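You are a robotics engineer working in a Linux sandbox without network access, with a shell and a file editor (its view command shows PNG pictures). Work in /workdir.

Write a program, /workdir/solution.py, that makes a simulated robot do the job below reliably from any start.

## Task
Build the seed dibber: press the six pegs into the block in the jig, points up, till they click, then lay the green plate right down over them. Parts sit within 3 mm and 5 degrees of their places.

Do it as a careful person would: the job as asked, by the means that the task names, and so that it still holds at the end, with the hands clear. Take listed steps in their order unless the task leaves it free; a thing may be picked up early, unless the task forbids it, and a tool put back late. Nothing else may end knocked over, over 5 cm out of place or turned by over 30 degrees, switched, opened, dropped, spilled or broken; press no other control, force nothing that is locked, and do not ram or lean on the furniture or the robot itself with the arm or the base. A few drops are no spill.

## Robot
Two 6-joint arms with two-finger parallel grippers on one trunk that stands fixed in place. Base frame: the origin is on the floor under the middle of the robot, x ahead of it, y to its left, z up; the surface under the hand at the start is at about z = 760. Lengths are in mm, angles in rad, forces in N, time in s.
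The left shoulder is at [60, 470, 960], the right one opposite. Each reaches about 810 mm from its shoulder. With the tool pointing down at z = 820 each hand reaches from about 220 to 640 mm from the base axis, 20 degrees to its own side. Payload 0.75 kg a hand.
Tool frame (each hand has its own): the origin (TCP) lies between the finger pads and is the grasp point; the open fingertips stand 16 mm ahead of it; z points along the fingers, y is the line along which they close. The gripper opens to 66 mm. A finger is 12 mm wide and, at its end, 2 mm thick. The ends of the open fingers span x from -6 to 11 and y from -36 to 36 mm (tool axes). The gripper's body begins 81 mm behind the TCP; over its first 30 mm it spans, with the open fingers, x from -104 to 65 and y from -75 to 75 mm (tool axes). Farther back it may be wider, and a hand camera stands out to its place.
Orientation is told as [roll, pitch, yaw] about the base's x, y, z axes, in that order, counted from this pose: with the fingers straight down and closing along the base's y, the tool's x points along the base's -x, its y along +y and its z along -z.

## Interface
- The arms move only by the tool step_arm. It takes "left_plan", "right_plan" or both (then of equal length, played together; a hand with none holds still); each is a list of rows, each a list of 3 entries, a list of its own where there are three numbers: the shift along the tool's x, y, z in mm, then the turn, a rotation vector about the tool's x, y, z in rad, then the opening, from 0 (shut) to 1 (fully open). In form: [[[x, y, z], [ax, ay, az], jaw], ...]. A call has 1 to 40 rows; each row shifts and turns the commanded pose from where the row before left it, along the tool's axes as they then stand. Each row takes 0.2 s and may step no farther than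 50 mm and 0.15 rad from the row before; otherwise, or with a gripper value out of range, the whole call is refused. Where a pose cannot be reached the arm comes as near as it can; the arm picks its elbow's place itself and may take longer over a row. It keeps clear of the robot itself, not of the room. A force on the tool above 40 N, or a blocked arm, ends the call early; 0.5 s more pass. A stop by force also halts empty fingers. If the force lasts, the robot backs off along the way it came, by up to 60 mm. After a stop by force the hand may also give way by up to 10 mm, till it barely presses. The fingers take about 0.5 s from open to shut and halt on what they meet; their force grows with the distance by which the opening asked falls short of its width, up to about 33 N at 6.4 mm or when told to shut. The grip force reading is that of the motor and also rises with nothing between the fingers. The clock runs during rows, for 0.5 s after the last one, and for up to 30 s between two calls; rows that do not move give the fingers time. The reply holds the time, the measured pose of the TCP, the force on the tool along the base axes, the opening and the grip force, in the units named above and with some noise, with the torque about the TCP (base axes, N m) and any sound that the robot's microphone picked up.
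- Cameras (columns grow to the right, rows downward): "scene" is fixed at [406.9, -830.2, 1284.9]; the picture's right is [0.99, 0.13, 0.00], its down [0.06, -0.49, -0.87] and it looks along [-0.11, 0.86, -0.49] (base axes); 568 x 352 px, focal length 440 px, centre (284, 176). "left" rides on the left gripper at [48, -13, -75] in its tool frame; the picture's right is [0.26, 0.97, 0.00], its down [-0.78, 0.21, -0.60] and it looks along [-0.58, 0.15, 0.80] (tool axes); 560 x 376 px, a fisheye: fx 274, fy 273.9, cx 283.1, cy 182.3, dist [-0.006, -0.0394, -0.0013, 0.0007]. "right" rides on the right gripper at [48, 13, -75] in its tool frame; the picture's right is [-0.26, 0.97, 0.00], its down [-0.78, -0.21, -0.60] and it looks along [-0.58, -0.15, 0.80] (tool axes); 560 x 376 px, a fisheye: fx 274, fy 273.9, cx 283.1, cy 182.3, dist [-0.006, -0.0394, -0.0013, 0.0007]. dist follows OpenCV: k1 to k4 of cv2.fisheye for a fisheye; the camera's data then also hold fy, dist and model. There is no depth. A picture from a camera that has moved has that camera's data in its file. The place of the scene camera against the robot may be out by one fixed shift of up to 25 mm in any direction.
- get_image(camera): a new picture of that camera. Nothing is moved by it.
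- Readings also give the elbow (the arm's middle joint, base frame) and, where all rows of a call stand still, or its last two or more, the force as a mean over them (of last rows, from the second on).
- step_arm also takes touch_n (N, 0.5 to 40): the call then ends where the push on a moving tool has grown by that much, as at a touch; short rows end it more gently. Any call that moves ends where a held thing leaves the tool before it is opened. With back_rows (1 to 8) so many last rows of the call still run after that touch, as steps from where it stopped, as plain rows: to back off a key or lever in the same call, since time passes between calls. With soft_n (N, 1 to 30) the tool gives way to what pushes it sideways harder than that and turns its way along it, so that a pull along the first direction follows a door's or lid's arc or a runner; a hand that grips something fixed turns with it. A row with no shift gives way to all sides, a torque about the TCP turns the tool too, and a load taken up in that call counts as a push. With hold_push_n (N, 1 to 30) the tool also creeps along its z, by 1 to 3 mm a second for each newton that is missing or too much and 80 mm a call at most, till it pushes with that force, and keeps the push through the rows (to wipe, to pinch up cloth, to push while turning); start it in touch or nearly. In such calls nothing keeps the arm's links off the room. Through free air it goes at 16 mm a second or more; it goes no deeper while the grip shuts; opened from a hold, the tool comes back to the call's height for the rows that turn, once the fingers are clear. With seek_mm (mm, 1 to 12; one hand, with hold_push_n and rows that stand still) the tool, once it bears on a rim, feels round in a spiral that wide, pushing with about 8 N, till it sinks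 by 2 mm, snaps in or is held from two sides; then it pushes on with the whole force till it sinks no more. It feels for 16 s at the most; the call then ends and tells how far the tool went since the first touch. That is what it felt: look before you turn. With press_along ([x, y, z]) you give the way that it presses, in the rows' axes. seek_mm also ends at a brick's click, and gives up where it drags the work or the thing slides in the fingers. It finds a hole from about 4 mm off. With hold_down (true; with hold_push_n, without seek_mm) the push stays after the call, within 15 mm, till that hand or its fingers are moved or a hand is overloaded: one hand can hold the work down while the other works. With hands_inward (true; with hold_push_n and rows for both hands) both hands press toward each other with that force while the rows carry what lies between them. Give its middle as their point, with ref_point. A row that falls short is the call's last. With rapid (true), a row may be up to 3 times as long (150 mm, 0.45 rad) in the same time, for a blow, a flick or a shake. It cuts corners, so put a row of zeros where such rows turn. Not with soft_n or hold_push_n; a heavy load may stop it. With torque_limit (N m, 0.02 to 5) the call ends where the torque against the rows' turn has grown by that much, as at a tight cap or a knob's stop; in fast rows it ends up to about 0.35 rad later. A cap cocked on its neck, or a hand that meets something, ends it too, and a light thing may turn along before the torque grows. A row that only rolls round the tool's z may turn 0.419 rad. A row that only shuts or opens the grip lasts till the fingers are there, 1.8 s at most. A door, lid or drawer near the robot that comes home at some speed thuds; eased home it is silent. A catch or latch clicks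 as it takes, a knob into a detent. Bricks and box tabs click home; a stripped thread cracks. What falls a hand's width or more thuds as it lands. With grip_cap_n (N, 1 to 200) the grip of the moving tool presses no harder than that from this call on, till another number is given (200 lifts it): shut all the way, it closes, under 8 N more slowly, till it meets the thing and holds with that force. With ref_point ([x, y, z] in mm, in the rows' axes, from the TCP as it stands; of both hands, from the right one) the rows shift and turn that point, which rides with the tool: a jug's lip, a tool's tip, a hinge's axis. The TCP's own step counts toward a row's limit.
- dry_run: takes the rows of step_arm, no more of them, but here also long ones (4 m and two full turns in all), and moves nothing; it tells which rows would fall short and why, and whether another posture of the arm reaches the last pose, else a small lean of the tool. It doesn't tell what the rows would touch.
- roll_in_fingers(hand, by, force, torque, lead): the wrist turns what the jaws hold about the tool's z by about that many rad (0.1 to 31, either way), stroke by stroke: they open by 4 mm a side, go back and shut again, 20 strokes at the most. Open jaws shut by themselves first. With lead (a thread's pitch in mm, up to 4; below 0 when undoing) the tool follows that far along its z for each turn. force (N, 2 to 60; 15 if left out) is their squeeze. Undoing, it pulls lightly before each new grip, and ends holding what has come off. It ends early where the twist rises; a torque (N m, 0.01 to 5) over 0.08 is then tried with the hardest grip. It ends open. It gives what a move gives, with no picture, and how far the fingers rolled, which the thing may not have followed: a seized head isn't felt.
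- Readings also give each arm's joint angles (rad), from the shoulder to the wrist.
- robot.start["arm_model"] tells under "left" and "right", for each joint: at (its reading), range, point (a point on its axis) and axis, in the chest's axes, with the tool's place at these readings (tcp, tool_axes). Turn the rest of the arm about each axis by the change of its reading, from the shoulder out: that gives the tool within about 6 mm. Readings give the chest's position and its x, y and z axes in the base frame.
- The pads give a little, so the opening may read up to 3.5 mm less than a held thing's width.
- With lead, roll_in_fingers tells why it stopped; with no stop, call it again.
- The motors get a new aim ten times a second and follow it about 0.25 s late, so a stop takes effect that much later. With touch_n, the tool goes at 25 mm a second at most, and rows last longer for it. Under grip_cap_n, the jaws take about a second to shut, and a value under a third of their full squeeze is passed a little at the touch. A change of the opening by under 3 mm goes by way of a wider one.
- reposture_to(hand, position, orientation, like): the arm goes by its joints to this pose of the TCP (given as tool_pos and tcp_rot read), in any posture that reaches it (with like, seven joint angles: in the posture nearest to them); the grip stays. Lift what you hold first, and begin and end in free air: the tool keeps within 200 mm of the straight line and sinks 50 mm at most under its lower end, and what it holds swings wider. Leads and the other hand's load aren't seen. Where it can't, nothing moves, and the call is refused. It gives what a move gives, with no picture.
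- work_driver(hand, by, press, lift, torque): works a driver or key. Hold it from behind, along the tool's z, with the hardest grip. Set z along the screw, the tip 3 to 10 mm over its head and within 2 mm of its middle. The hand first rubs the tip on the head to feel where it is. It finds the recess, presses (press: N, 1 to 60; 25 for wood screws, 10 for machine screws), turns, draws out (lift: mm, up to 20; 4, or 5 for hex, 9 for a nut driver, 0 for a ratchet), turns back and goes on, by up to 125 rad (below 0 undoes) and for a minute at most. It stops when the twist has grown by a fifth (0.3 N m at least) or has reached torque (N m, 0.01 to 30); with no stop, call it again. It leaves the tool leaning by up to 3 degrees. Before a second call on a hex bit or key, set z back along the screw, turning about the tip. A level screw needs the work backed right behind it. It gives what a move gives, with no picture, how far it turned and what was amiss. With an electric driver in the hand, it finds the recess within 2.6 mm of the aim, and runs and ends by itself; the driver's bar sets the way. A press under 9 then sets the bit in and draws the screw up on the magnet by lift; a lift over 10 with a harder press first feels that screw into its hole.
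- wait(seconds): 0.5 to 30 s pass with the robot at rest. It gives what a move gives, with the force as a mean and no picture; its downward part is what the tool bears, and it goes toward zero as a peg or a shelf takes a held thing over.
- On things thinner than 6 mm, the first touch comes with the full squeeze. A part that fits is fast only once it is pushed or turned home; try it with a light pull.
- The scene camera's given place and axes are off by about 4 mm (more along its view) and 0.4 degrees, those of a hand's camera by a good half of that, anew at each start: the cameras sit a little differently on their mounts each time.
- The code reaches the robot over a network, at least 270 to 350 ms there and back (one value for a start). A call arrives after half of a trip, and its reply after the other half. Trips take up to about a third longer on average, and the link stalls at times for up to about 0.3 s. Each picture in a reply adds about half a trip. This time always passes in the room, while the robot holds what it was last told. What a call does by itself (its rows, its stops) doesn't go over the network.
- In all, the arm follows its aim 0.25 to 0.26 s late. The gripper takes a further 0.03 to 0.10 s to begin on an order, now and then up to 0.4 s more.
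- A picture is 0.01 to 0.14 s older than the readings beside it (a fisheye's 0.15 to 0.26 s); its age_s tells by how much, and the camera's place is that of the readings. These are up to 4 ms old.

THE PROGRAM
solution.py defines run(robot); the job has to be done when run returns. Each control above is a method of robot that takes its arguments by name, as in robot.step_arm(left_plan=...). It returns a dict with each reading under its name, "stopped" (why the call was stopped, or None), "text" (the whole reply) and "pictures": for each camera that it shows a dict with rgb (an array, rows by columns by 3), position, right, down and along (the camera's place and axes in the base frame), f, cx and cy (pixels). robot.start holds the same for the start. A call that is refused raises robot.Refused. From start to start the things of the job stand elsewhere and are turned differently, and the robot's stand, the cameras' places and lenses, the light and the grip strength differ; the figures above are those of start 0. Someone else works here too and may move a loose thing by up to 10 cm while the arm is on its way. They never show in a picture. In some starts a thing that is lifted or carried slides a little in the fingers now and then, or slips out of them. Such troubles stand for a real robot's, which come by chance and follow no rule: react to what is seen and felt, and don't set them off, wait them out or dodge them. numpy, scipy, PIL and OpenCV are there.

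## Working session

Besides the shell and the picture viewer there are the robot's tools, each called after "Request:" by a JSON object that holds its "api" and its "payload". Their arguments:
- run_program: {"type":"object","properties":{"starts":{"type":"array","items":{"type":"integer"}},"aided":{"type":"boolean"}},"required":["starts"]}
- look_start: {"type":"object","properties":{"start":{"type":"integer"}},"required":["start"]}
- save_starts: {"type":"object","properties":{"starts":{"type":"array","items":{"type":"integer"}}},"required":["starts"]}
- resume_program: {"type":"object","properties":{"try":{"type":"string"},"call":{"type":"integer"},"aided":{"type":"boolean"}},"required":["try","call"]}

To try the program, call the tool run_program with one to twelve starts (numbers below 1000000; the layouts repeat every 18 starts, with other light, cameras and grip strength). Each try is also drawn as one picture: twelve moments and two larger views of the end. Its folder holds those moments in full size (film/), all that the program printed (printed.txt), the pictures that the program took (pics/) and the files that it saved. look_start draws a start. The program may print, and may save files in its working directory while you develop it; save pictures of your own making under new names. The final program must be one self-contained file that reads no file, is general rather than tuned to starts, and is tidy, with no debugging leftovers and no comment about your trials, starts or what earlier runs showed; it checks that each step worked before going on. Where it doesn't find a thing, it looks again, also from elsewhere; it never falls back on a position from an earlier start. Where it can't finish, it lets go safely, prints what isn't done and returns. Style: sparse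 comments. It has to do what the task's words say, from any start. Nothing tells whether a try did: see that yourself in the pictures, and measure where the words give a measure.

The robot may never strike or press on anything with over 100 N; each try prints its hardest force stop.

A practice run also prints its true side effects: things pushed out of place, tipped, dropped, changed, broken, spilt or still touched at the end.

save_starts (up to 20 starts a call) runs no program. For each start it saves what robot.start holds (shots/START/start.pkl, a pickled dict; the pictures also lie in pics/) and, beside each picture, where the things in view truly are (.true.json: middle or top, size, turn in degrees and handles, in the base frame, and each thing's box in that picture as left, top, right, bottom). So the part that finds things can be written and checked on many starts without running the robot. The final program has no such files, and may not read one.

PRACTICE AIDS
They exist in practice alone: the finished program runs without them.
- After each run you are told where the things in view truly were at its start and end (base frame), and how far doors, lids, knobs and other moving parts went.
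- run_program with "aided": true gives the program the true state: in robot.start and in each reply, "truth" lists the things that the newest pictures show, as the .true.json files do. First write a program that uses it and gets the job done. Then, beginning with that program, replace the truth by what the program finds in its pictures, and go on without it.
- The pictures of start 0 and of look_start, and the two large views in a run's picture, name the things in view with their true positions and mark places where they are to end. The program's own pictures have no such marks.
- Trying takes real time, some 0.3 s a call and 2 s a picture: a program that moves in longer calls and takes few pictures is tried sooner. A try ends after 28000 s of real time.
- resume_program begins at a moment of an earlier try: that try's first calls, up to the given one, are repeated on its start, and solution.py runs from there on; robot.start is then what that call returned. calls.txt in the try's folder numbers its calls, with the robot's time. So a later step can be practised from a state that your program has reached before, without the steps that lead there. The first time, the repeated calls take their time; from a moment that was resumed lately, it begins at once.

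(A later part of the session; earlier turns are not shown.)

```bash
cd /workdir/runs; grep -vE "found|held \[|checkpoint|said \['the|  now" 015_start4/log.txt | uniq | cut -c1-170 | sed 's/  */ /g' | tail -78
```

```text
26/58 plan 7.3 right [348.5 -58.3 760. ] 0 -> [ 445.1 -240. 778. ] ('block', 1) lean 0.0 direct 0.0 0.0 0.0
28/69 pick [-0.2 -0.3 -0. ] 41 0.93 [ 3.6 0.4 71. ]
29/74 approach [-0.1 1.1 2.8]
30/74 pick [-0.3 -0. -0. ] 26 0.59 [-0.1 0.9 2.7]
37/87 approach [-0.1 1.2 2.3]
38/90 approach [-0.3 -0.2 -0.5]
39/92 entered [ 0. 1.1 -3.9] [-1.4, -1.6, 6.9]
40/94 push 6 [-0.2 0.9 0.8] [ 0.2 -1.2 -0.9 4.8 1.1 2.6] [-0. 27.3 15. 0.2 0.2 -0. ] [1.1, 0.49, 9.35] 0 13.5
41/96 said ['heard: snap']
41/96 push 15 [-1.3 0.2 -1.7] [0.1 3.2 1.2 5. 0.6 2.5] [-0. 68.2 37.4 0.5 0.4 -0. ] [0.82, -0.24, 15.27] 1 13.5
42/97 entered [ -1.6 0.4 -12.6] [-2.0, -2.0, 2.2]
44/100 plan 7.5 right [326. 7.9 760. ] 0 -> [ 481.9 -160.5 778. ] ('block', 4) lean 0.0 direct 0.0 0.0 0.0
47/106 pick [-0.6 -0.5 -0. ] 46 1.0 [ 2. -0.7 62.9]
48/110 approach [-0. 0.6 2.2]
49/110 pick [-0.7 -0.4 0. ] 40 0.63 [0.3 0.6 1.8]
56/123 approach [-1.1 0.7 0.9]
57/126 approach [ 0.3 -0.7 -1. ]
58/128 entered [ 0.1 0.4 -4.1] [0.0, -0.6, 5.0]
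59/130 push 6 [0.1 0.2 0.5] [ 0.7 -2. 1.9 -1.3 -2.5 -1. ] [-0. 31.7 16.7 0.3 0.1 -0. ] [2.95, 1.8, 9.3] 1 13.5
60/132 said ['heard: snap']
60/132 push 15 [-0.9 -0.7 -1.8] [ 0.6 -1.8 9.9 -1.7 -8.7 -0.6] [-0. 79.3 41.6 0.7 0.3 0. ] [3.69, 1.95, 15.38] 2 13.5
61/134 entered [ -1. -0.8 -12.6] [1.0, 1.0, 0.9]
63/137 plan 7.6 right [507.5 -65.6 760. ] 0 -> [ 445.6 -159.6 778. ] ('block', 5) lean 15.0 direct 0.8 0.4 0.3
66/142 pick [-0.3 -0.2 -0. ] 56 0.98 [ 2. 2.1 65.6]
67/146 approach [-0.5 -1.7 0.6]
68/146 pick [-0.3 0. 0. ] 69 0.93 [-0.2 -2. 0.4]
75/160 approach [ 0.2 0.3 -0.2]
76/162 entered [ 0.3 0.5 -3.8] [-1.0, -1.5, 6.7]
77/164 push 6 [-0.2 -0. 1. ] [ 0.1 -3.1 2. 0.5 -0.7 8.5] [-0. 29.6 17.5 -0.1 3.1 -0. ] [2.69, 1.58, 10.2] 2 13.5
78/166 said ['heard: snap']
78/166 push 15 [-1.4 -1.5 -2. ] [-0.8 1. 5.6 0.9 -1.3 8.3] [-0. 74.1 43.6 -0.3 7.8 -0. ] [7.1, 4.97, 15.87] 3 13.5
79/168 entered [ -1.6 -1.6 -12.9] [-1.5, -0.6, -1.0]
81/171 plan 7.0 right [436.4 -73. 760. ] 0 -> [ 445. -199.8 778. ] ('block', 3) lean 0.0 direct 0.0 0.0 0.0
84/175 pick [-0.3 -0.4 -0. ] 34 0.76 [ 0.1 -0.2 61. ]
85/179 approach [ 1.9 -0.7 0.3]
86/182 approach [-2.8 -1. -1.4]
87/182 pick [-0.3 -0.3 -0. ] 22 0.63 [-2.2 -0.8 -1.4]
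94/195 approach [-0.4 -0.5 0.5]
95/198 entered [-0.7 -0.4 -4.8] [-1.9, -2.2, 6.5]
96/200 push 6 [-0.5 -0.1 -0.1] [ 1.4 -1. 2. -2.7 -0.6 1.5] [-0. 28.4 15.3 0.3 0.1 -0. ] [1.77, 1.85, 9.85] 3 13.5
97/202 said ['heard: snap']
97/202 push 15 [-0.6 -0.4 -1.8] [ 0.1 1. 5.1 -0.4 -6.4 -0.7] [-0. 71. 38.1 0.6 0.2 0. ] [3.95, 2.57, 14.93] 4 13.5
98/203 entered [ -0.5 -0.4 -12.7] [-0.4, 0.1, 1.0]
100/206 plan 7.1 right [437.7 87.1 760. ] 0 -> [ 480.9 -200.4 778. ] ('block', 2) lean 30.0 direct 3.3 1.4 1.9
103/211 pick [-0.3 -0.3 -0. ] 59 0.94 [ 1.9 -1.6 60.4]
104/216 approach [ 0.9 -0.1 -0.2]
105/216 pick [-0.4 -0.1 0. ] 71 0.87 [ 1.2 -0.4 -0.3]
112/230 approach [-0.7 -0.6 -1. ]
113/233 entered [-0.5 -0.1 -4.4] [-0.8, -0.7, 6.5]
114/235 push 6 [-0.7 -0. 0.4] [ 1.3 -4.8 7. 0.1 -6.2 -3.1] [-0. 29.3 15.4 -4.7 -1.3 -0. ] [-0.16, 1.7, 9.6] 4 13.3
115/237 said ['heard: snap']
115/237 push 15 [-0.9 -0.4 -1.6] [ 5.8 -3.7 7.2 -15.3 -12.6 -7.7] [ -0. 73.3 38.4 -11.6 -3.3 0. ] [1.84, 5.94, 17.22] 5 13.3
116/238 entered [ -0.5 -0.6 -12.3] [-1.4, -0.4, 0.7]
118/241 plan 3.9 right [476.6 74.8 760. ] 0 -> [ 480.6 -240.2 778. ] ('block', 0) lean 30.0 direct 3.9 1.9 2.0
121/247 pick [-1. -0.5 -0. ] 51 0.81 [ 2.9 -0.4 61.6]
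122/252 approach [ 0.3 -1. 0.7]
123/252 pick [-0.5 -0.1 0. ] 80 0.99 [ 0.2 -1.5 0.5]
130/266 approach [ 0.2 -0.4 -0.3]
131/268 entered [ 0.7 0.4 -4. ] [-0.2, -0.1, 7.1]
132/270 push 6 [0.3 0.2 1. ] [ 0.7 -4.3 3.6 0.7 -5.5 -5.8] [-0. 28.1 14.6 -4.5 -1.7 0. ] [0.01, 1.9, 10.41] 5 13.5
133/272 said ['heard: snap']
133/272 push 15 [ 0.1 0.3 -1.5] [ 7.1 -1.7 2.5 -16.5 -12.9 -3.6] [ -0. 70.1 36.4 -11.3 -4.4 0. ] [4.58, 5.85, 18.21] 6 13.5
134/274 entered [ 0.5 0. -12.2] [-2.7, -0.2, 2.2]
141/285 plate [ 400.5 -411.7 788.2] [ 0.1 -0.1 -85.7]
142/288 approach [0.2 0.9 0.4]
143/288 plate [ 400.4 -411.8 788. ] [ 0. -0.1 -85.7]
144/292 approach [-0.3 0.7 0.8]
148/298 held plate [4.2 0. 6.9] [ 4.2 -0.2 6.7] 57.8
149/302 approach [ 2.5 -1.2 0.6]
150/304 approach [1.4 0.2 1. ]
152/311 push 4 [ 1.4 -0.3 0.2] [ 0.5 -1.2 1.6 -7.5 -6.5 7.3] [-0. 19.6 10.4 0.2 0.1 -0. ] [1.76, 1.38, 7.21] 6 57.8
159/323 laid [ 2.6 0.1 -0.4] [-1. 5.5 -0.1] 71
```

```bash
cd /workdir/dev; wc -l *.py b.sh; cat b.sh; cat geo.py
```

```text
  189 arm.py
  155 bench.py
  324 calib.py
   37 devtools.py
   14 exp7.py
  121 geo.py
  231 job.py
   10 mont.py
   15 off.py
  207 pegs.py
  123 plan.py
   70 plate.py
    9 t5.py
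    6 t6.py
   14 t7.py
   30 t8.py
    7 t9.py
    5 b.sh
 1567 total
#!/bin/bash
# usage: b.sh [run_dir call [extra.py]]
cd /workdir/dev; cat geo.py calib.py pegs.py plate.py arm.py bench.py plan.py job.py devtools.py $3 > ../solution.py
[ -n "$1" ] && echo "RESUME=('$1',$2)" >> ../solution.py
python3 -m py_compile ../solution.py; rm -rf ../__pycache__; date
import copy
import functools
import itertools
import math
import re

import cv2
import numpy as np
from scipy import ndimage
from scipy.optimize import least_squares
from scipy.spatial.transform import Rotation

X, Y, Z = np.eye(3)
DOWN = np.diag([-1.0, 1.0, -1.0])


def rot(v):
    return cv2.Rodrigues(np.asarray(v, float))[0]


def rotvec(R):
    return Rotation.from_matrix(R).as_rotvec()


def unit(v):
    return v / np.linalg.norm(v, axis=-1, keepdims=True)


def norm(v):
    return np.linalg.norm(v, axis=-1)


def wrap(a, period=2 * math.pi):
    return (a + period / 2) % period - period / 2


def pose(p=(0, 0, 0), R=np.eye(3)):
    T = np.eye(4)
    T[:3, :3], T[:3, 3] = R, p
    return T


def inv(T):
    return pose(-T[:3, :3].T @ T[:3, 3], T[:3, :3].T)


def apply(T, pts):
    return np.asarray(pts, float) @ T[:3, :3].T + T[:3, 3]


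UPPER, FORE, HAND, BEND = 305.85, 300.0, 199.74, 0.19596
LINK_TO_TOOL = np.array([[0.0, 0, 1], [0, 1, 0], [-1, 0, 0]])


def chain(shoulder, q):
    R0 = rot(Z * q[0])
    elbow = shoulder + R0 @ [math.sin(q[1] + BEND), 0, math.cos(q[1] + BEND)] * UPPER
    R2 = R0 @ rot(Y * (q[1] + q[2] - math.pi / 2))
    wrist = elbow + R2[:, 0] * FORE
    R4 = R2 @ rot(X * q[3]) @ rot(Y * q[4])
    T = pose(wrist + R4[:, 0] * HAND, R4 @ rot(X * q[5]) @ LINK_TO_TOOL)
    axes = np.array([Z, R0[:, 1], R0[:, 1], R2[:, 0], R4[:, 1], R4[:, 0]])
    points = np.array([shoulder, shoulder, elbow, wrist, wrist, wrist])
    return T, axes, points


def fk(shoulder, q):
    return chain(shoulder, q)[0]


def jacobian(shoulder, q):
    T, axes, points = chain(shoulder, q)
    return np.hstack([np.cross(axes, T[:3, 3] - points), axes]).T


def ik(shoulder, T):
    """Joint angles for one or many tool poses; the elbow comes out straight where a pose is too far."""
    shape, T = T.shape[:-2], T.reshape(-1, 4, 4)
    w = T[:, :3, 3] - HAND * T[:, :3, 2] - shoulder
    d, waist = norm(w), np.arctan2(w[:, 1], w[:, 0])
    knee = np.arccos(np.clip((d * d - UPPER ** 2 - FORE ** 2) / (2 * UPPER * FORE), -1, 1))
    upper = np.arccos(w[:, 2] / d) - np.arctan2(FORE * np.sin(knee), UPPER + FORE * np.cos(knee))
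    fore = Rotation.from_euler("ZY", np.c_[waist, upper + knee - math.pi / 2]).as_matrix()
    M = fore.swapaxes(1, 2) @ T[:, :3, :3] @ LINK_TO_TOOL.T
    return np.c_[waist, upper - BEND, knee + BEND, np.arctan2(M[:, 1, 0], -M[:, 2, 0]),
                 np.arccos(np.clip(M[:, 0, 0], -1, 1)), np.arctan2(M[:, 0, 1], M[:, 0, 2])].reshape(shape + (6,))


def read_pose(reply, side):
    return pose(reply[side + "_tool_pos"], Rotation.from_euler("xyz", reply[side + "_tcp_rot"]).as_matrix() @ DOWN)


class Lens:
    def __init__(self, pic):
        self.f = np.array([pic["f"], pic.get("fy", pic["f"])])
        self.c = np.array([pic["cx"], pic["cy"]])
        self.k = pic.get("dist")
        self.angles = np.linspace(0, 1.4, 1401)
        self.radii = self.radius(self.angles)

    def radius(self, t):
        if self.k is None:
            return np.tan(t)
        s = t * t
        return t * (1 + s * (self.k[0] + s * (self.k[1] + s * (self.k[2] + s * self.k[3]))))

    def project(self, P):
        r = np.hypot(P[..., 0], P[..., 1]) + 1e-9
        t = np.minimum(np.arctan2(r, P[..., 2]), 1.4)
        return P[..., :2] * (self.radius(t) / r)[..., None] * self.f + self.c

    def rays(self, px):
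        m = (np.asarray(px, float) - self.c) / self.f
        r = norm(m) + 1e-9
        t = np.interp(r, self.radii, self.angles)
        return np.concatenate([m * (np.sin(t) / r)[..., None], np.cos(t)[..., None]], -1)


def cam_pose(pic):
    R = np.array([pic["right"], pic["down"], pic["along"]], float).T
    return pose(pic["position"], Rotation.from_matrix(R).as_matrix())
```

```bash
cd /workdir/dev; cat calib.py
```

```text
TABLE = 760.0
SIDES = ("left", "right")
MOUNT = {"left": pose([47.7, -12.65, -75.05], rot([-0.5436, -0.4189, 1.2652])),
         "right": pose([47.7, 12.65, -75.05], rot([-0.448, -0.5828, 1.7602]))}
FINGER_EDGES = np.array([[(-1.4, -0.17, 16), (-12.0, 2.7, -14)], [(8.28, -0.17, 16), (-1.4, -0.17, 16)],
                         [(14.38, 14.63, -14), (8.28, 1.96, 16)]])


class Board:
    """A flat part with two rows of three holes."""

    def __init__(self, name, index, size, top, pitch, bore):
        self.name, self.size, self.top, self.bore = name, np.array(size, float), TABLE + top, bore
        self.holes = np.array([[i * pitch[0], j * pitch[1] / 2, 0] for i in (-1, 0, 1) for j in (-1, 1)], float)
        self.slot = slice(3 * index, 3 * index + 3)

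    def contrast(self, img):
        return np.maximum(img[..., 1] - img[..., 0], 0) + 5 if self is PLATE else img[..., 1]

    def coloured(self, c):
        r, g, b = np.moveaxis(c, -1, 0)
        if self is BLOCK:
            return (r > 110) & (b < 0.8 * r) & (g > 0.6 * r) & (b < 0.87 * g)
        if self is PLATE:
            return (g > 1.2 * r + 5) & (g > 1.15 * b)
        return (g > 45) & (r < 1.17 * g) & (r > 0.75 * g) & (abs(b - g) < 0.22 * g)


BLOCK = Board("block", 0, (128, 64, 30), 30, (40, 36), 5.4)
RACK = Board("rack", 1, (126, 84, 26), 26, (42, 42), 6.3)
PLATE = Board("plate", 2, (120, 59, 10), 28, (40, 36), 8.25)
BOARDS = (BLOCK, RACK)


def sample(img, px):
    px = np.asarray(px, np.float32)
    flat = px.reshape(-1, px.shape[-2], 2)
    return cv2.remap(img, flat[..., 0], flat[..., 1], cv2.INTER_LINEAR).reshape(px.shape[:-1] + img.shape[2:])


def circle(n):
    t = np.arange(n) * 2 * math.pi / n
    return np.c_[np.cos(t), np.sin(t), np.zeros(n)]


def edge_offsets(profiles, steps):
    slope = np.gradient(profiles, axis=1)
    near = abs(steps - steps[slope.argmax(1), None]) < 2.6
    weight = np.maximum(slope - 0.4 * slope.max(1, keepdims=True), 0) * near + 1e-9
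    return weight @ steps / weight.sum(1)


def rigid_fit(a, b):
    p, q = (a - a.mean(0))[:, :2], (b - b.mean(0))[:, :2]
    R = rot(Z * math.atan2((p[:, 0] * q[:, 1] - p[:, 1] * q[:, 0]).sum(), (p * q).sum()))
    return pose(b.mean(0) - R @ a.mean(0), R)


def heading(T):
    return math.atan2(T[1, 0], T[0, 0])


def derivative(f, x, step=1e-3):
    y = f(x)
    return y, np.array([f(x + d) - y for d in np.eye(len(x)) * step]).T / step


class View:
    def __init__(self, side, pic, q, opening):
        self.side, self.q, self.opening = side, q, opening
        self.img = pic["rgb"].astype(np.float32)
        self.smooth = cv2.GaussianBlur(self.img, (0, 0), 0.8)
        self.linear = 255 * (self.img / 255) ** 2.2
        self.lens = Lens(pic)
        self.cam = cam_pose(pic)
        self.tool = None
        self.marks, self.finger_marks, self.cache = [], None, {}

    def pixels(self, pts):
        return self.lens.project(apply(inv(self.cam), pts))

    def on_plane(self, px, origin, normal=Z):
        d = self.lens.rays(px) @ self.cam[:3, :3].T
        return self.cam[:3, 3] + d * ((origin - self.cam[:3, 3]) @ normal / np.minimum(d @ normal, -1e-3))[..., None]

    def spots(self, board):
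        """Pixels of the round dark spots that are ringed by the board's colour."""
        key = board is PLATE
        if key not in self.cache:
            self.cache[key] = found = []
            g = board.contrast(self.smooth)
            for size, level in ((17, 0.55), (55, 0.55), (55, 0.33)):
                dark = g < level * cv2.morphologyEx(g, cv2.MORPH_CLOSE, np.ones((size, size), np.uint8))
                for c in cv2.findContours(dark.astype(np.uint8), cv2.RETR_LIST, cv2.CHAIN_APPROX_NONE)[0]:
                    area = cv2.contourArea(c)
                    if not 12 < area < 3000 or len(c) < 8:
                        continue
                    mid, axes, turn = cv2.fitEllipse(c)
                    oval = abs(area - math.pi * axes[0] * axes[1] / 4) < 0.1 * area and axes[0] > 0.35 * axes[1]
                    if oval and all(norm(p - mid) > 4 for p, _ in found):
                        ring = circle(24) * [axes[0] * 0.55 + 2, axes[1] * 0.55 + 2, 0] @ rot(-Z * math.radians(turn))
                        found.append((np.array(mid), np.median(sample(self.smooth, ring[:, :2] + mid), 0)))
        return np.array([p for p, colour in self.cache[key] if board.coloured(colour)]).reshape(-1, 2)

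    def hole(self, board, centre, R=np.eye(3)):
        """The exact middle of a hole near centre, or None if its rim isn't seen clearly."""
        img, ring, radius = board.contrast(self.linear), circle(32), board.bore
        steps = np.arange(-3.5, 3.6, 0.25)
        for _ in range(4):
            px = self.pixels(centre + radius * ring @ R.T)
            along = np.roll(px, -1, 0) - np.roll(px, 1, 0)
            out = unit(np.c_[-along[:, 1], along[:, 0]] + 1e-9)
            profiles = sample(img, px[:, None] + out[:, None] * steps[:, None])
            bright = profiles[:, 14:].max(1)
            clear = bright - profiles[:, 2] > 0.3 * np.median(bright)
            if clear.sum() < 28:
                return None
            edge = self.on_plane(px + out * edge_offsets(profiles, steps)[:, None], centre, R[:, 2])
            A, b = (ring + Z)[clear], norm(edge - centre)[clear]
            x = np.linalg.lstsq(A, b, rcond=None)[0]
            centre, radius = centre + R[:, :2] @ x[:2], x[2]
            if abs(radius - board.bore) > 2:
                return None
        return centre if abs(radius / board.bore - 0.99) < 0.08 and np.std(A @ x - b) < 0.35 else None

    def holes(self, board):
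        guesses = self.on_plane(self.spots(board), Z * board.top)
        found = [self.hole(board, c) for c in guesses if norm(c - self.cam[:3, 3]) < 480]
        return np.array([c for c in found if c is not None]).reshape(-1, 3)

    def face_score(self, board, T, holes):
        """How well the colour round the given holes fills the board's face at T."""
        colour = np.median(sample(self.smooth, self.pixels(holes[:, None] + circle(8) * (board.bore + 2))), (0, 1))
        face = np.array([[u, v, 0] for u in np.linspace(-0.45, 0.45, 13) for v in np.linspace(-0.42, 0.42, 7)])
        face = face * board.size
        face = face[norm(face[:, None] - board.holes).min(1) > board.bore + 3]
        seen = sample(self.smooth, self.pixels(apply(T, face)))
        like = board.coloured(seen) & (abs(np.log((seen[:, 1] + 1) / colour[1])) < 0.3)
        return like.mean() - 2 * (~like & (seen[:, 2] > 1.15 * colour[2])).mean()

    def find_board(self, board, holes, tolerance):
        fits = {}
        for i, j in itertools.combinations(range(len(holes)), 2):
            for a, b in itertools.permutations(range(6), 2):
                if a < 3 and abs(norm(holes[i] - holes[j]) - norm(board.holes[a] - board.holes[b])) < 2 * tolerance:
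                    gaps = norm(apply(rigid_fit(board.holes[[a, b]], holes[[i, j]]), board.holes)[:, None] - holes)
                    match = np.where(gaps.min(1) < tolerance, gaps.argmin(1), -1)
                    hit = match >= 0
                    if hit.sum() >= 3 and tuple(match) not in fits and tuple(match[::-1]) not in fits:
                        T = rigid_fit(board.holes[hit], holes[match[hit]])
                        face = self.face_score(board, T, holes[match[hit]])
                        fits[tuple(match)] = (0.2 * hit.sum() + face, T)
        ranked = sorted(fits.values(), key=lambda f: -f[0])
        if ranked and ranked[0][0] > 1.25 and (len(ranked) == 1 or ranked[0][0] > ranked[1][0] + 0.25):
            return ranked[0][1]
        return None


class Calibration:
    """Joint errors, camera mounts and board places, estimated together from holes and fingertips in the pictures."""

    ARM_SPREAD = np.r_[15, 15, 15, 40, 30, 50, 0.1, 2, 4, 15, 12, 4, [8] * 12, 2.5, 2.5, 3, 4, 4, 4, 2]
    PLAY = np.array([0.8, 0.8, 1.2, 2.0, 2.0, 3.0])

    def __init__(self, shoulders):
        self.shoulders = shoulders
        n = len(self.ARM_SPREAD)
        self.slots = {side: slice(6 + i * n, 6 + (i + 1) * n) for i, side in enumerate(SIDES)}
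        self.x, self.prior = np.zeros(6 + 2 * n), np.zeros(6 + 2 * n)
        self.cov = np.diag(np.r_[[50] * 6, self.ARM_SPREAD, self.ARM_SPREAD] ** 2)
        self.posterior, self.known, self.pending, self.settled = self.cov, set(), [], False
        self.play = {side: np.zeros(6) for side in SIDES}

    def place(self, board, x=None):
        p = (self.x if x is None else x)[board.slot]
        return pose([p[0], p[1], board.top], rot(Z * p[2] / 50))

    def errors(self, side, q, x):
        p = x[self.slots[side]]
        _, upper, bend, roll, pitch, _ = q.T
        sin_fore, cos_fore, sin_pitch = np.sin(upper + bend), np.cos(upper + bend), np.sin(pitch)
        wrist = 0.55 * (sin_fore * np.cos(pitch) * np.cos(roll) + cos_fore * sin_pitch)
        elbow = 3.1 * sin_fore + wrist
        load = np.array([0 * wrist, elbow + 5.4 * np.sin(upper + BEND) - 7, elbow - 3,
                         -0.55 * sin_fore * sin_pitch * np.sin(roll), wrist, 0 * wrist]).T
        return (p[:6] + p[6:12] * load + p[12:18] * np.sin(q) + p[18:24] * np.cos(q)) / 1000

    def shoulder(self, side, x):
        return self.shoulders[side] + Z * x[self.slots[side]][30]

    def tool(self, side, q, x=None, play=None):
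        x, play = self.x if x is None else x, self.play[side] if play is None else play
        return fk(self.shoulder(side, x), q + self.errors(side, q, x) + play / 1000)

    def mount(self, side, x=None):
        p = (self.x if x is None else x)[self.slots[side]]
        return MOUNT[side] @ pose(p[24:27], rot(p[27:30] / 1000))

    def joints(self, side, T):
        """Motor angles that truly put the tool at T."""
        q = want = ik(self.shoulder(side, self.x), T) - self.play[side] / 1000
        for _ in range(3):
            q = want - self.errors(side, q, self.x)
        return q

    def residuals(self, view, x, play):
        mount = self.mount(view.side, x)
        out = [np.zeros(0)]
        if view.marks:
            places = {board: self.place(board, x) for board in {m[0] for m in view.marks}}
            pts = [apply(places[board], board.holes[i]) for board, i, _ in view.marks]
            cam = self.tool(view.side, view.q, x, play) @ mount
            out.append((view.lens.project(apply(inv(cam), pts)) - [m[2] for m in view.marks]).ravel() / 0.15)
        if view.finger_marks:
            pts, px, normals = view.finger_marks
            out.append(((view.lens.project(apply(inv(mount), pts)) - px) * normals).sum(1) / 1.2)
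        return np.concatenate(out)

    def solve(self, views, rounds):
        x, plays, prior_info = self.x.copy(), [np.zeros(6) for _ in views], np.linalg.inv(self.cov)
        for k in range(rounds):
            H, g, steps = prior_info.copy(), prior_info @ (self.prior - x), []
            for view, play in zip(views, plays):
                used = np.r_[0:6, self.slots[view.side]]

                def misfit(d):
                    moved = x.copy()
                    moved[used] += d[6:]
                    return self.residuals(view, moved, play + d[:6])
                r, J = derivative(misfit, np.zeros(6 + len(used)))
                weight = 1 / np.sqrt(1 + (r / 2) ** 2) if k > 1 else np.ones(len(r))
                r, P, J = r * weight, J[:, :6] * weight[:, None], J[:, 6:] * weight[:, None]
                r = r - P @ play
                W = np.linalg.inv(np.eye(len(r)) + P * self.PLAY ** 2 @ P.T)
                H[np.ix_(used, used)] += J.T @ W @ J
                g[used] -= J.T @ W @ r
                steps.append((used, r, J, (P * self.PLAY ** 2).T @ W))
            dx = np.linalg.solve(H, g)
            x = x + dx
            plays = [-gain @ (r + J @ dx[used]) for used, r, J, gain in steps]
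        return x, np.linalg.inv(H), plays

    def locate(self, view, play=None):
        view.tool = self.tool(view.side, view.q, play=play)
        view.cam = view.tool @ self.mount(view.side)

    def loosen(self, board, spread, T=None):
        if T is not None:
            self.x[board.slot] = self.prior[board.slot] = T[0, 3], T[1, 3], heading(T) * 50
        self.cov[board.slot, board.slot] += np.eye(3) * spread ** 2

    def mark_fingers(self, view):
        pts, along = [], []
        for sign in (-1, 1):
            for (a, b), n in zip(FINGER_EDGES, (8, 4, 8)):
                for u in np.linspace(0, 1, n + 4)[2:-2]:
                    pts.append((a + (b - a) * u + Y * view.opening / 2) * [1, sign, 1])
                    along.append(unit(b - a) * [sign, 1, sign])
        pts, to_cam = np.array(pts), inv(self.mount(view.side))
        px = view.lens.project(apply(to_cam, pts))
        t = unit(view.lens.project(apply(to_cam, pts + along)) - px)
        out = np.c_[-t[:, 1], t[:, 0]]
        reach = 4 if any(v.side == view.side for v in self.pending) else 15
        steps = np.arange(-reach, reach + 0.1, 0.25)
        profiles = sample(view.img.max(2), px[:, None] + out[:, None] * steps[:, None])
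        offset = edge_offsets(profiles, steps)
        edge = px + out * offset[:, None]
        inner, outer = (sample(view.smooth, edge + out * d) for d in (-3, 3))
        clear = (inner.max(1) < 65) & (np.ptp(inner, axis=1) < 14) & (outer.max(1) > inner.max(1) + 70)
        clear &= abs(offset) < reach - 1.5
        if clear.sum() > 10:
            view.finger_marks = pts[clear], edge[clear], out[clear]

    def doubt(self, side, q, board):
        """How far (mm) the board may be from where that hand's camera expects it."""
        def seen(x):
            return apply(inv(self.tool(side, q, x) @ self.mount(side, x)), self.place(board, x)[:3, 3])
        J = derivative(seen, self.x)[1]
        return math.sqrt(np.trace(J @ self.posterior @ J.T))

    def mark_holes(self, view, board):
        holes = view.holes(board)
        if not len(holes):
            return
        doubt = self.doubt(view.side, view.q, board)
        tolerance = 2.5 if self.settled else 5.0

        def pairs(T):
            gaps = norm(apply(T, board.holes)[:, None] - holes)
            return [(board, i, view.pixels(holes[gaps[i].argmin()])) for i in range(6) if gaps[i].min() < tolerance]
        old = self.place(board)
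        marks = pairs(old) if doubt < 5 else []
        T = view.find_board(board, holes, tolerance) if len(marks) < len(holes) else None
        if T is not None and len(pairs(T)) > len(marks):
            if T[:3, 0] @ old[:3, 0] < 0:
                T = T @ pose(R=rot(Z * math.pi))
            if board not in self.known or norm(T[:3, 3] - old[:3, 3]) > 8 + 4 * doubt:
                for v in self.pending:
                    v.marks = [m for m in v.marks if m[0] is not board]
                self.loosen(board, 50, T)
                self.known.add(board)
            marks = pairs(T)
        view.marks += marks

    def add(self, view):
        self.locate(view)
        for board in BOARDS:
            self.mark_holes(view, board)
        if not self.settled:
            self.mark_fingers(view)
        elif not view.marks:
            return
        self.pending.append(view)
        self.x, cov, plays = self.solve(self.pending, 4)
        for v, play in zip(self.pending, plays):
            self.locate(v, play)
        self.posterior, self.play[view.side] = cov, plays[-1]
        if self.settled:
            self.settle()

    def settle(self):
        self.prior, self.cov, self.pending, self.settled = self.x.copy(), self.posterior, [], True
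```

```bash
cd /workdir/dev; cat pegs.py plate.py
```

```text
PEG_LENGTH, TENON, PEG_RADIUS = 52.0, 12.0, 7.5
PEG_PARTS = (((0, 4.1), (1.2, 5.0), (TENON, 5.0)), ((TENON, PEG_RADIUS), (32, PEG_RADIUS), (PEG_LENGTH, 1.7)))
STATIONS = np.linspace(3, 49, 12)
STATION_RADII = np.interp(STATIONS, *np.array(PEG_PARTS[0] + PEG_PARTS[1]).T)


class Peg:
    def __init__(self, foot, axis=Z):
        self.foot, self.axis = np.array(foot, float), unit(np.array(axis, float))

    def at(self, height):
        return self.foot + np.multiply.outer(height, self.axis)

    def moved(self, T):
        return Peg(apply(T, self.foot), T[:3, :3] @ self.axis)

    def frame(self):
        side = unit(np.cross(self.axis, X) if abs(self.axis[2]) > 0.7 else np.cross(Z, self.axis))
        return pose(self.foot, np.c_[np.cross(side, self.axis), side, self.axis])

    @property
    def tilt(self):
        return math.degrees(math.acos(np.clip(self.axis[2], -1, 1)))

    @property
    def upright(self):
        return self.tilt < 20


def masks(view):
    """Where the picture has the pegs' colour, and where fingers or the lens' rim hide the room."""
    if "masks" not in view.cache:
        grid = np.stack(np.meshgrid(np.arange(260, 520, 10), np.arange(-400, 300, 10), [TABLE]), -1).reshape(-1, 3)
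        c = sample(view.smooth, view.pixels(grid))
        c = c[(c.min(1) > 120) & (c[:, 2] > 0.7 * c[:, 0]) & (c.max(1) < 248)]
        c = c[c[:, 1] >= np.percentile(c[:, 1], 40)] if len(c) > 20 else np.array([[1.08, 1, 0.92]])
        r, g, b = np.moveaxis(view.smooth / np.median(c / c[:, 1:2], 0) + 2, -1, 0)
        red, yellow = np.log(r / g), np.log(g / b)
        peg = ((red > 0.15) & (yellow < 1.08 * red) & (g < 125)).astype(np.uint8)
        blind = ((red < 0.08) & (view.smooth.max(2) < 70)).astype(np.uint8)
        blind = cv2.morphologyEx(blind, cv2.MORPH_OPEN, np.ones((5, 5), np.uint8))
        labels = cv2.connectedComponents(blind)[1]
        blind = cv2.dilate(blind * np.isin(labels, np.r_[labels[-1], labels[0, 0], labels[0, -1]]), np.ones((5, 5)))
        blind[[0, -1]] = blind[:, [0, -1]] = 1
        view.cache["masks"] = cv2.medianBlur(peg, 3), blind
    return view.cache["masks"]


def hidden(view, pts, boxes):
    out = sample(1 - masks(view)[1], view.pixels(pts)) == 0
    for T, size in boxes:
        p, eye = apply(inv(T), pts), apply(inv(T), view.cam[:3, 3])
        d = eye - p + 1e-9
        a, b = (size * [-0.5, -0.5, -1] - p) / d, (size * [0.5, 0.5, 0] - p) / d
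        out |= np.maximum(np.minimum(a, b).max(-1), 1e-4) < np.maximum(a, b).min(-1)
    return out


def hulls(view, peg):
    out = []
    for part in PEG_PARTS:
        pts = np.vstack([circle(40) * r + Z * h for h, r in part])
        px = view.pixels(apply(peg.frame(), pts)).astype(np.float32)
        order = cv2.convexHull(px, returnPoints=False).ravel()
        out.append((pts[order], px[order]))
    return out


def outline(view, peg):
    """Points of the peg's silhouette in its own frame, with their outward directions in the picture."""
    parts, pts, normals = hulls(view, peg), [], []
    for (corners, px), (_, other) in zip(parts, parts[::-1]):
        sides = np.roll(px, -1, 0) - px + 1e-9
        ends = np.cumsum(norm(sides))
        for s in np.arange(0, ends[-1], max(2.0, ends[-1] / 60)):
            i = int(np.searchsorted(ends, s))
            u = 1 - (ends[i] - s) / norm(sides[i])
            if cv2.pointPolygonTest(other, (px[i] + u * sides[i]).tolist(), True) < -1:
                pts.append(corners[i] * (1 - u) + corners[(i + 1) % len(px)] * u)
                normals.append([sides[i, 1], -sides[i, 0]])
    return np.array(pts).reshape(-1, 3), unit(np.array(normals).reshape(-1, 2))


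def outline_edges(view, peg, boxes, reach):
    pts, out = outline(view, peg)
    if not len(pts):
        return pts, out, out, 0
    world = apply(peg.frame(), pts)
    px, steps = view.pixels(world), np.arange(-reach, reach + 0.1, 0.25)
    green = view.linear[..., 1]
    profiles = sample(green, px[:, None] + out[:, None] * steps[:, None])
    first = np.gradient(np.log(profiles + 6), axis=1).argmax(1)
    window = np.clip(np.arange(len(steps)), first[:, None] - 8, first[:, None] + 12)
    offset = edge_offsets(np.take_along_axis(profiles, window, 1), steps)
    edge = px + out * offset[:, None]
    inner, outer = (sample(green, edge + out * d) for d in (-2.5, 2))
    near_peg = sample(cv2.dilate(masks(view)[0], np.ones((5, 5))), edge - 2 * out) > 0
    open_ = ~hidden(view, world, boxes) & (sample(masks(view)[1], edge) == 0)
    good = open_ & near_peg & (outer > 1.8 * inner + 8) & (abs(offset) < reach - 0.8)
    return pts[good], edge[good], out[good], open_.sum()


def fit_peg(views, peg, boxes, spread, reaches=(6, 4, 3)):
    """Fits the silhouette. spread: how far x, y, z (mm) and the two tilts (rad) may be off."""
    T, x, spread = peg.frame() @ pose(Z * 22), np.zeros(5), np.array(spread, float)

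    def frame(x):
        d = x * spread
        return pose(d[:3]) @ T @ pose(R=rot([d[3], d[4], 0])) @ pose(-Z * 22)
    for reach in reaches:
        now = Peg([0, 0, 0]).moved(frame(x))
        spin = inv(frame(x)) @ now.frame()
        edges = [outline_edges(v, now, boxes, reach) for v in views]

        def errors(x):
            gaps = [((v.pixels(apply(frame(x) @ spin, p)) - e) * n).sum(1) for v, (p, e, n, _) in zip(views, edges)]
            gaps = np.concatenate(gaps) / 0.5
            return np.r_[x, np.sign(gaps) * np.sqrt(np.log1p(gaps ** 2))]
        result = least_squares(errors, x, max_nfev=12, x_scale="jac")
        x = result.x
    fitted = Peg([0, 0, 0]).moved(frame(x))
    fitted.support = int((abs(result.fun[5:]) < 1.1).sum())
    fitted.share = fitted.support / max(1, sum(e[3] for e in edges))
    fitted.doubt = np.sqrt(np.diag(np.linalg.inv(result.jac.T @ result.jac))) * spread
    return fitted


def refit_peg(view, peg, boxes):
    """The resting peg as this view shows it, or None if it isn't there."""
    turn = 1e-4 if peg.upright else 0.15
    fitted = fit_peg([view], peg, boxes, (3, 3, 0.01, turn, 1e-4), (9, 5, 3))
    return fitted if fitted.support >= 12 and fitted.share > 0.3 else None


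def held_peg(view, mount, expected):
    """The peg between the fingers, in the tool's frame."""
    close = copy.copy(view)
    clear = np.zeros(view.img.shape[:2], np.uint8)
    close.cam, close.cache = mount, {"masks": (clear + 1, clear)}
    kept = fit_peg([close], expected, [], (0.6, 0.6, 0.15, 0.003, 0.005))
    down = -view.tool[2, :3]
    slid = max((fit_peg([close], Peg(expected.foot + down * d, expected.axis), [], (2, 0.6, 3, 0.003, 0.08), (14, 7, 3))
                for d in (0, 5, -4)), key=lambda p: p.support)
    return slid if slid.support > 1.15 * kept.support + 3 else kept


def absent(view, peg, boxes):
    pts = peg.at(STATIONS[3:9])
    open_ = ~hidden(view, pts, boxes) & (norm(pts - view.cam[:3, 3]) < 280)
    return open_.all() and not sample(cv2.dilate(masks(view)[0], np.ones((7, 7))), view.pixels(pts)).any()


def find_pegs(views, boxes, known=()):
    """All pegs, in any attitude, that at least two of the views agree on, apart from the known ones."""
    axes = np.vstack([circle(n) * math.sin(t) + Z * math.cos(t)
                      for t, n in ((0, 1), (0.4, 8), (0.8, 12), (1.2, 16), (math.pi / 2, 24))])
    depth, left, blobs = [], [], []
    for view in views:
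        peg, blind = masks(view)
        depth.append((ndimage.distance_transform_edt(peg | blind)
                      - ndimage.distance_transform_edt(1 - (peg | blind))).astype(np.float32))
        left.append(peg.copy())
        _, labels, stats, middles = cv2.connectedComponentsWithStats(peg)
        for i in range(1, len(stats)):
            p = view.on_plane(middles[i], Z * (TABLE + 25))
            far = norm(p - view.cam[:3, 3])
            if far < 420 and 45 < stats[i, 4] * (far / view.lens.f[0]) ** 2 < 1100 and 200 < p[0] < 680:
                blobs.append((far, view, left[-1], np.nonzero(labels == i), middles[i]))

    def judge(feet, directions):
        pts = feet[:, None] + directions[:, None] * STATIONS[:, None]
        votes = []
        for view, inside, fresh in zip(views, depth, left):
            px, far = view.pixels(pts), norm(pts - view.cam[:3, 3])
            short = np.clip(0.6 * STATION_RADII - (sample(inside, px) + 0.7) * far / view.lens.f[0], 0, 9)
            score = sample(fresh, px) - short / 4
            votes.append((score * (~hidden(view, pts, boxes) & (far < 420))).mean(1))
        return np.array(votes)

    def explain(peg):
        for view, fresh in zip(views, left):
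            for _, px in hulls(view, peg):
                cv2.fillConvexPoly(fresh, px.round().astype(np.int32), 0)
                cv2.polylines(fresh, [px.round().astype(np.int32)], True, 0, 3)
    for peg in known:
        explain(peg)
    found = []
    for _, view, fresh, area, middle in sorted(blobs, key=lambda b: b[0]):
        if fresh[area].mean() < 0.7:
            continue
        centres = np.array([view.on_plane(middle, Z * (TABLE + h)) for h in np.arange(7.5, 56, 3)])
        directions = np.tile(axes, (len(centres), 1))
        feet = np.repeat(centres, len(axes), 0) - 25 * directions
        totals = judge(feet, directions).sum(0)
        best = totals.argmax()
        if totals[best] < 0.5:
            continue
        guess = Peg(feet[best], directions[best])
        guesses = [guess, Peg(guess.at(50), -guess.axis) if guess.tilt > 50 else Peg(guess.at(25) - 25 * Z)]
        peg = max((fit_peg(views, g, boxes, (5, 5, 5, 0.3, 0.3)) for g in guesses), key=lambda p: p.support)
        votes = judge(peg.foot[None], peg.axis[None])
        if (votes > 0.3).sum() >= 2 and votes.sum() > 0.8 and peg.share > 0.3:
            found.append(peg)
            explain(peg)
    return found


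def shifted(T, x):
    return T @ pose(x[:3], rot(x[3:] / 50))


def fit_plate_holes(view, T, holes, px):
    def misfit(x):
        return np.r_[x / 40, (view.pixels(apply(shifted(T, x), holes)) - px).ravel()]
    result = least_squares(misfit, np.zeros(6))
    return shifted(T, result.x), abs(result.fun[6:]).max()


def refit_plate(view, T):
    """The plate's pose from the rims of its holes, or None if they aren't near where T has them."""
    spots, expected = view.spots(PLATE), view.pixels(apply(T, PLATE.holes))
    if len(spots) < 3:
        return None
    centres = view.on_plane(spots[norm(expected[:, None] - spots).argmin(1)], T[:3, 3], T[:3, 2])
    use = norm(centres - apply(T, PLATE.holes)) < 12
    if use.sum() < 3:
        return None
    T, misfit = fit_plate_holes(view, T, PLATE.holes[use], view.pixels(centres[use]))
    rims = [view.hole(PLATE, c, T[:3, :3]) for c in apply(T, PLATE.holes)]
    sharp = [i for i, c in enumerate(rims) if c is not None]
    if len(sharp) >= 4:
        T, misfit = fit_plate_holes(view, T, PLATE.holes[sharp], view.pixels([rims[i] for i in sharp]))
    return T if misfit < 2 and len(sharp) >= 3 else None


def find_plate(view):
    spots = view.spots(PLATE)
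    flat = view.on_plane(spots, Z * PLATE.top)
    group = np.nonzero((norm(flat[:, None] - flat) < 75).sum(1) >= 3)[0][:6]
    if len(group) < 5:
        return None
    orders = [list(o) for o in itertools.permutations(range(6), len(group))]
    fits = [rigid_fit(PLATE.holes[o], flat[group]) for o in orders]
    best = np.argmin([norm(apply(T, PLATE.holes[o]) - flat[group]).sum() for T, o in zip(fits, orders)])
    T, misfit = fit_plate_holes(view, fits[best], PLATE.holes[orders[best]], spots[group])
    return refit_plate(view, T) if misfit < 3 else None


def fit_plate_outline(views, T):
    """The pose of the plate on the pegs from its outline, and the number of edge points that agree."""
    spread = np.array([1, 1, 10, 5, 5, 1])
    for reach in (16, 5):
        marks, steps = [], np.arange(-reach, reach + 0.1, 0.5)
        for view in views:
            green = cv2.GaussianBlur(PLATE.coloured(view.smooth).astype(np.float32), (0, 0), 1)
            eye = apply(inv(T), view.cam[:3, 3])
            for out in (X, Y, -X, -Y):
                along, middle = np.cross(Z, out), out * PLATE.size / 2
                middle = middle - Z * PLATE.size * ((eye - middle) @ out > 0)
                pts = middle + np.linspace(-0.42, 0.42, 14)[:, None] * along * PLATE.size
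                px, ahead, outside = (view.pixels(apply(T, pts + d)) for d in (0, along, out))
                normals = unit(ahead - px)[:, ::-1] * [1, -1]
                normals *= np.sign((normals * (outside - px)).sum(1))[:, None]
                profiles = sample(green, px[:, None] + normals[:, None] * steps[:, None])
                edge = px + normals * steps[len(steps) - 1 - (profiles[:, ::-1] > 0.5).argmax(1), None]
                beyond = edge + 3 * normals
                good = (profiles.max(1) > 0.9) & (profiles[:, -1] < 0.1) & (sample(sum(masks(view)), beyond) == 0)
                marks.append((view, pts[good], edge[good], normals[good]))

        def misfit(x):
            gaps = [((v.pixels(apply(shifted(T, x * spread), p)) - e) * n).sum(1) for v, p, e, n in marks]
            return np.concatenate([x] + gaps)
        result = least_squares(misfit, np.zeros(6), loss="soft_l1")
        T = shifted(T, result.x * spread)
    return T, int((abs(result.fun[6:]) < 2).sum())
```

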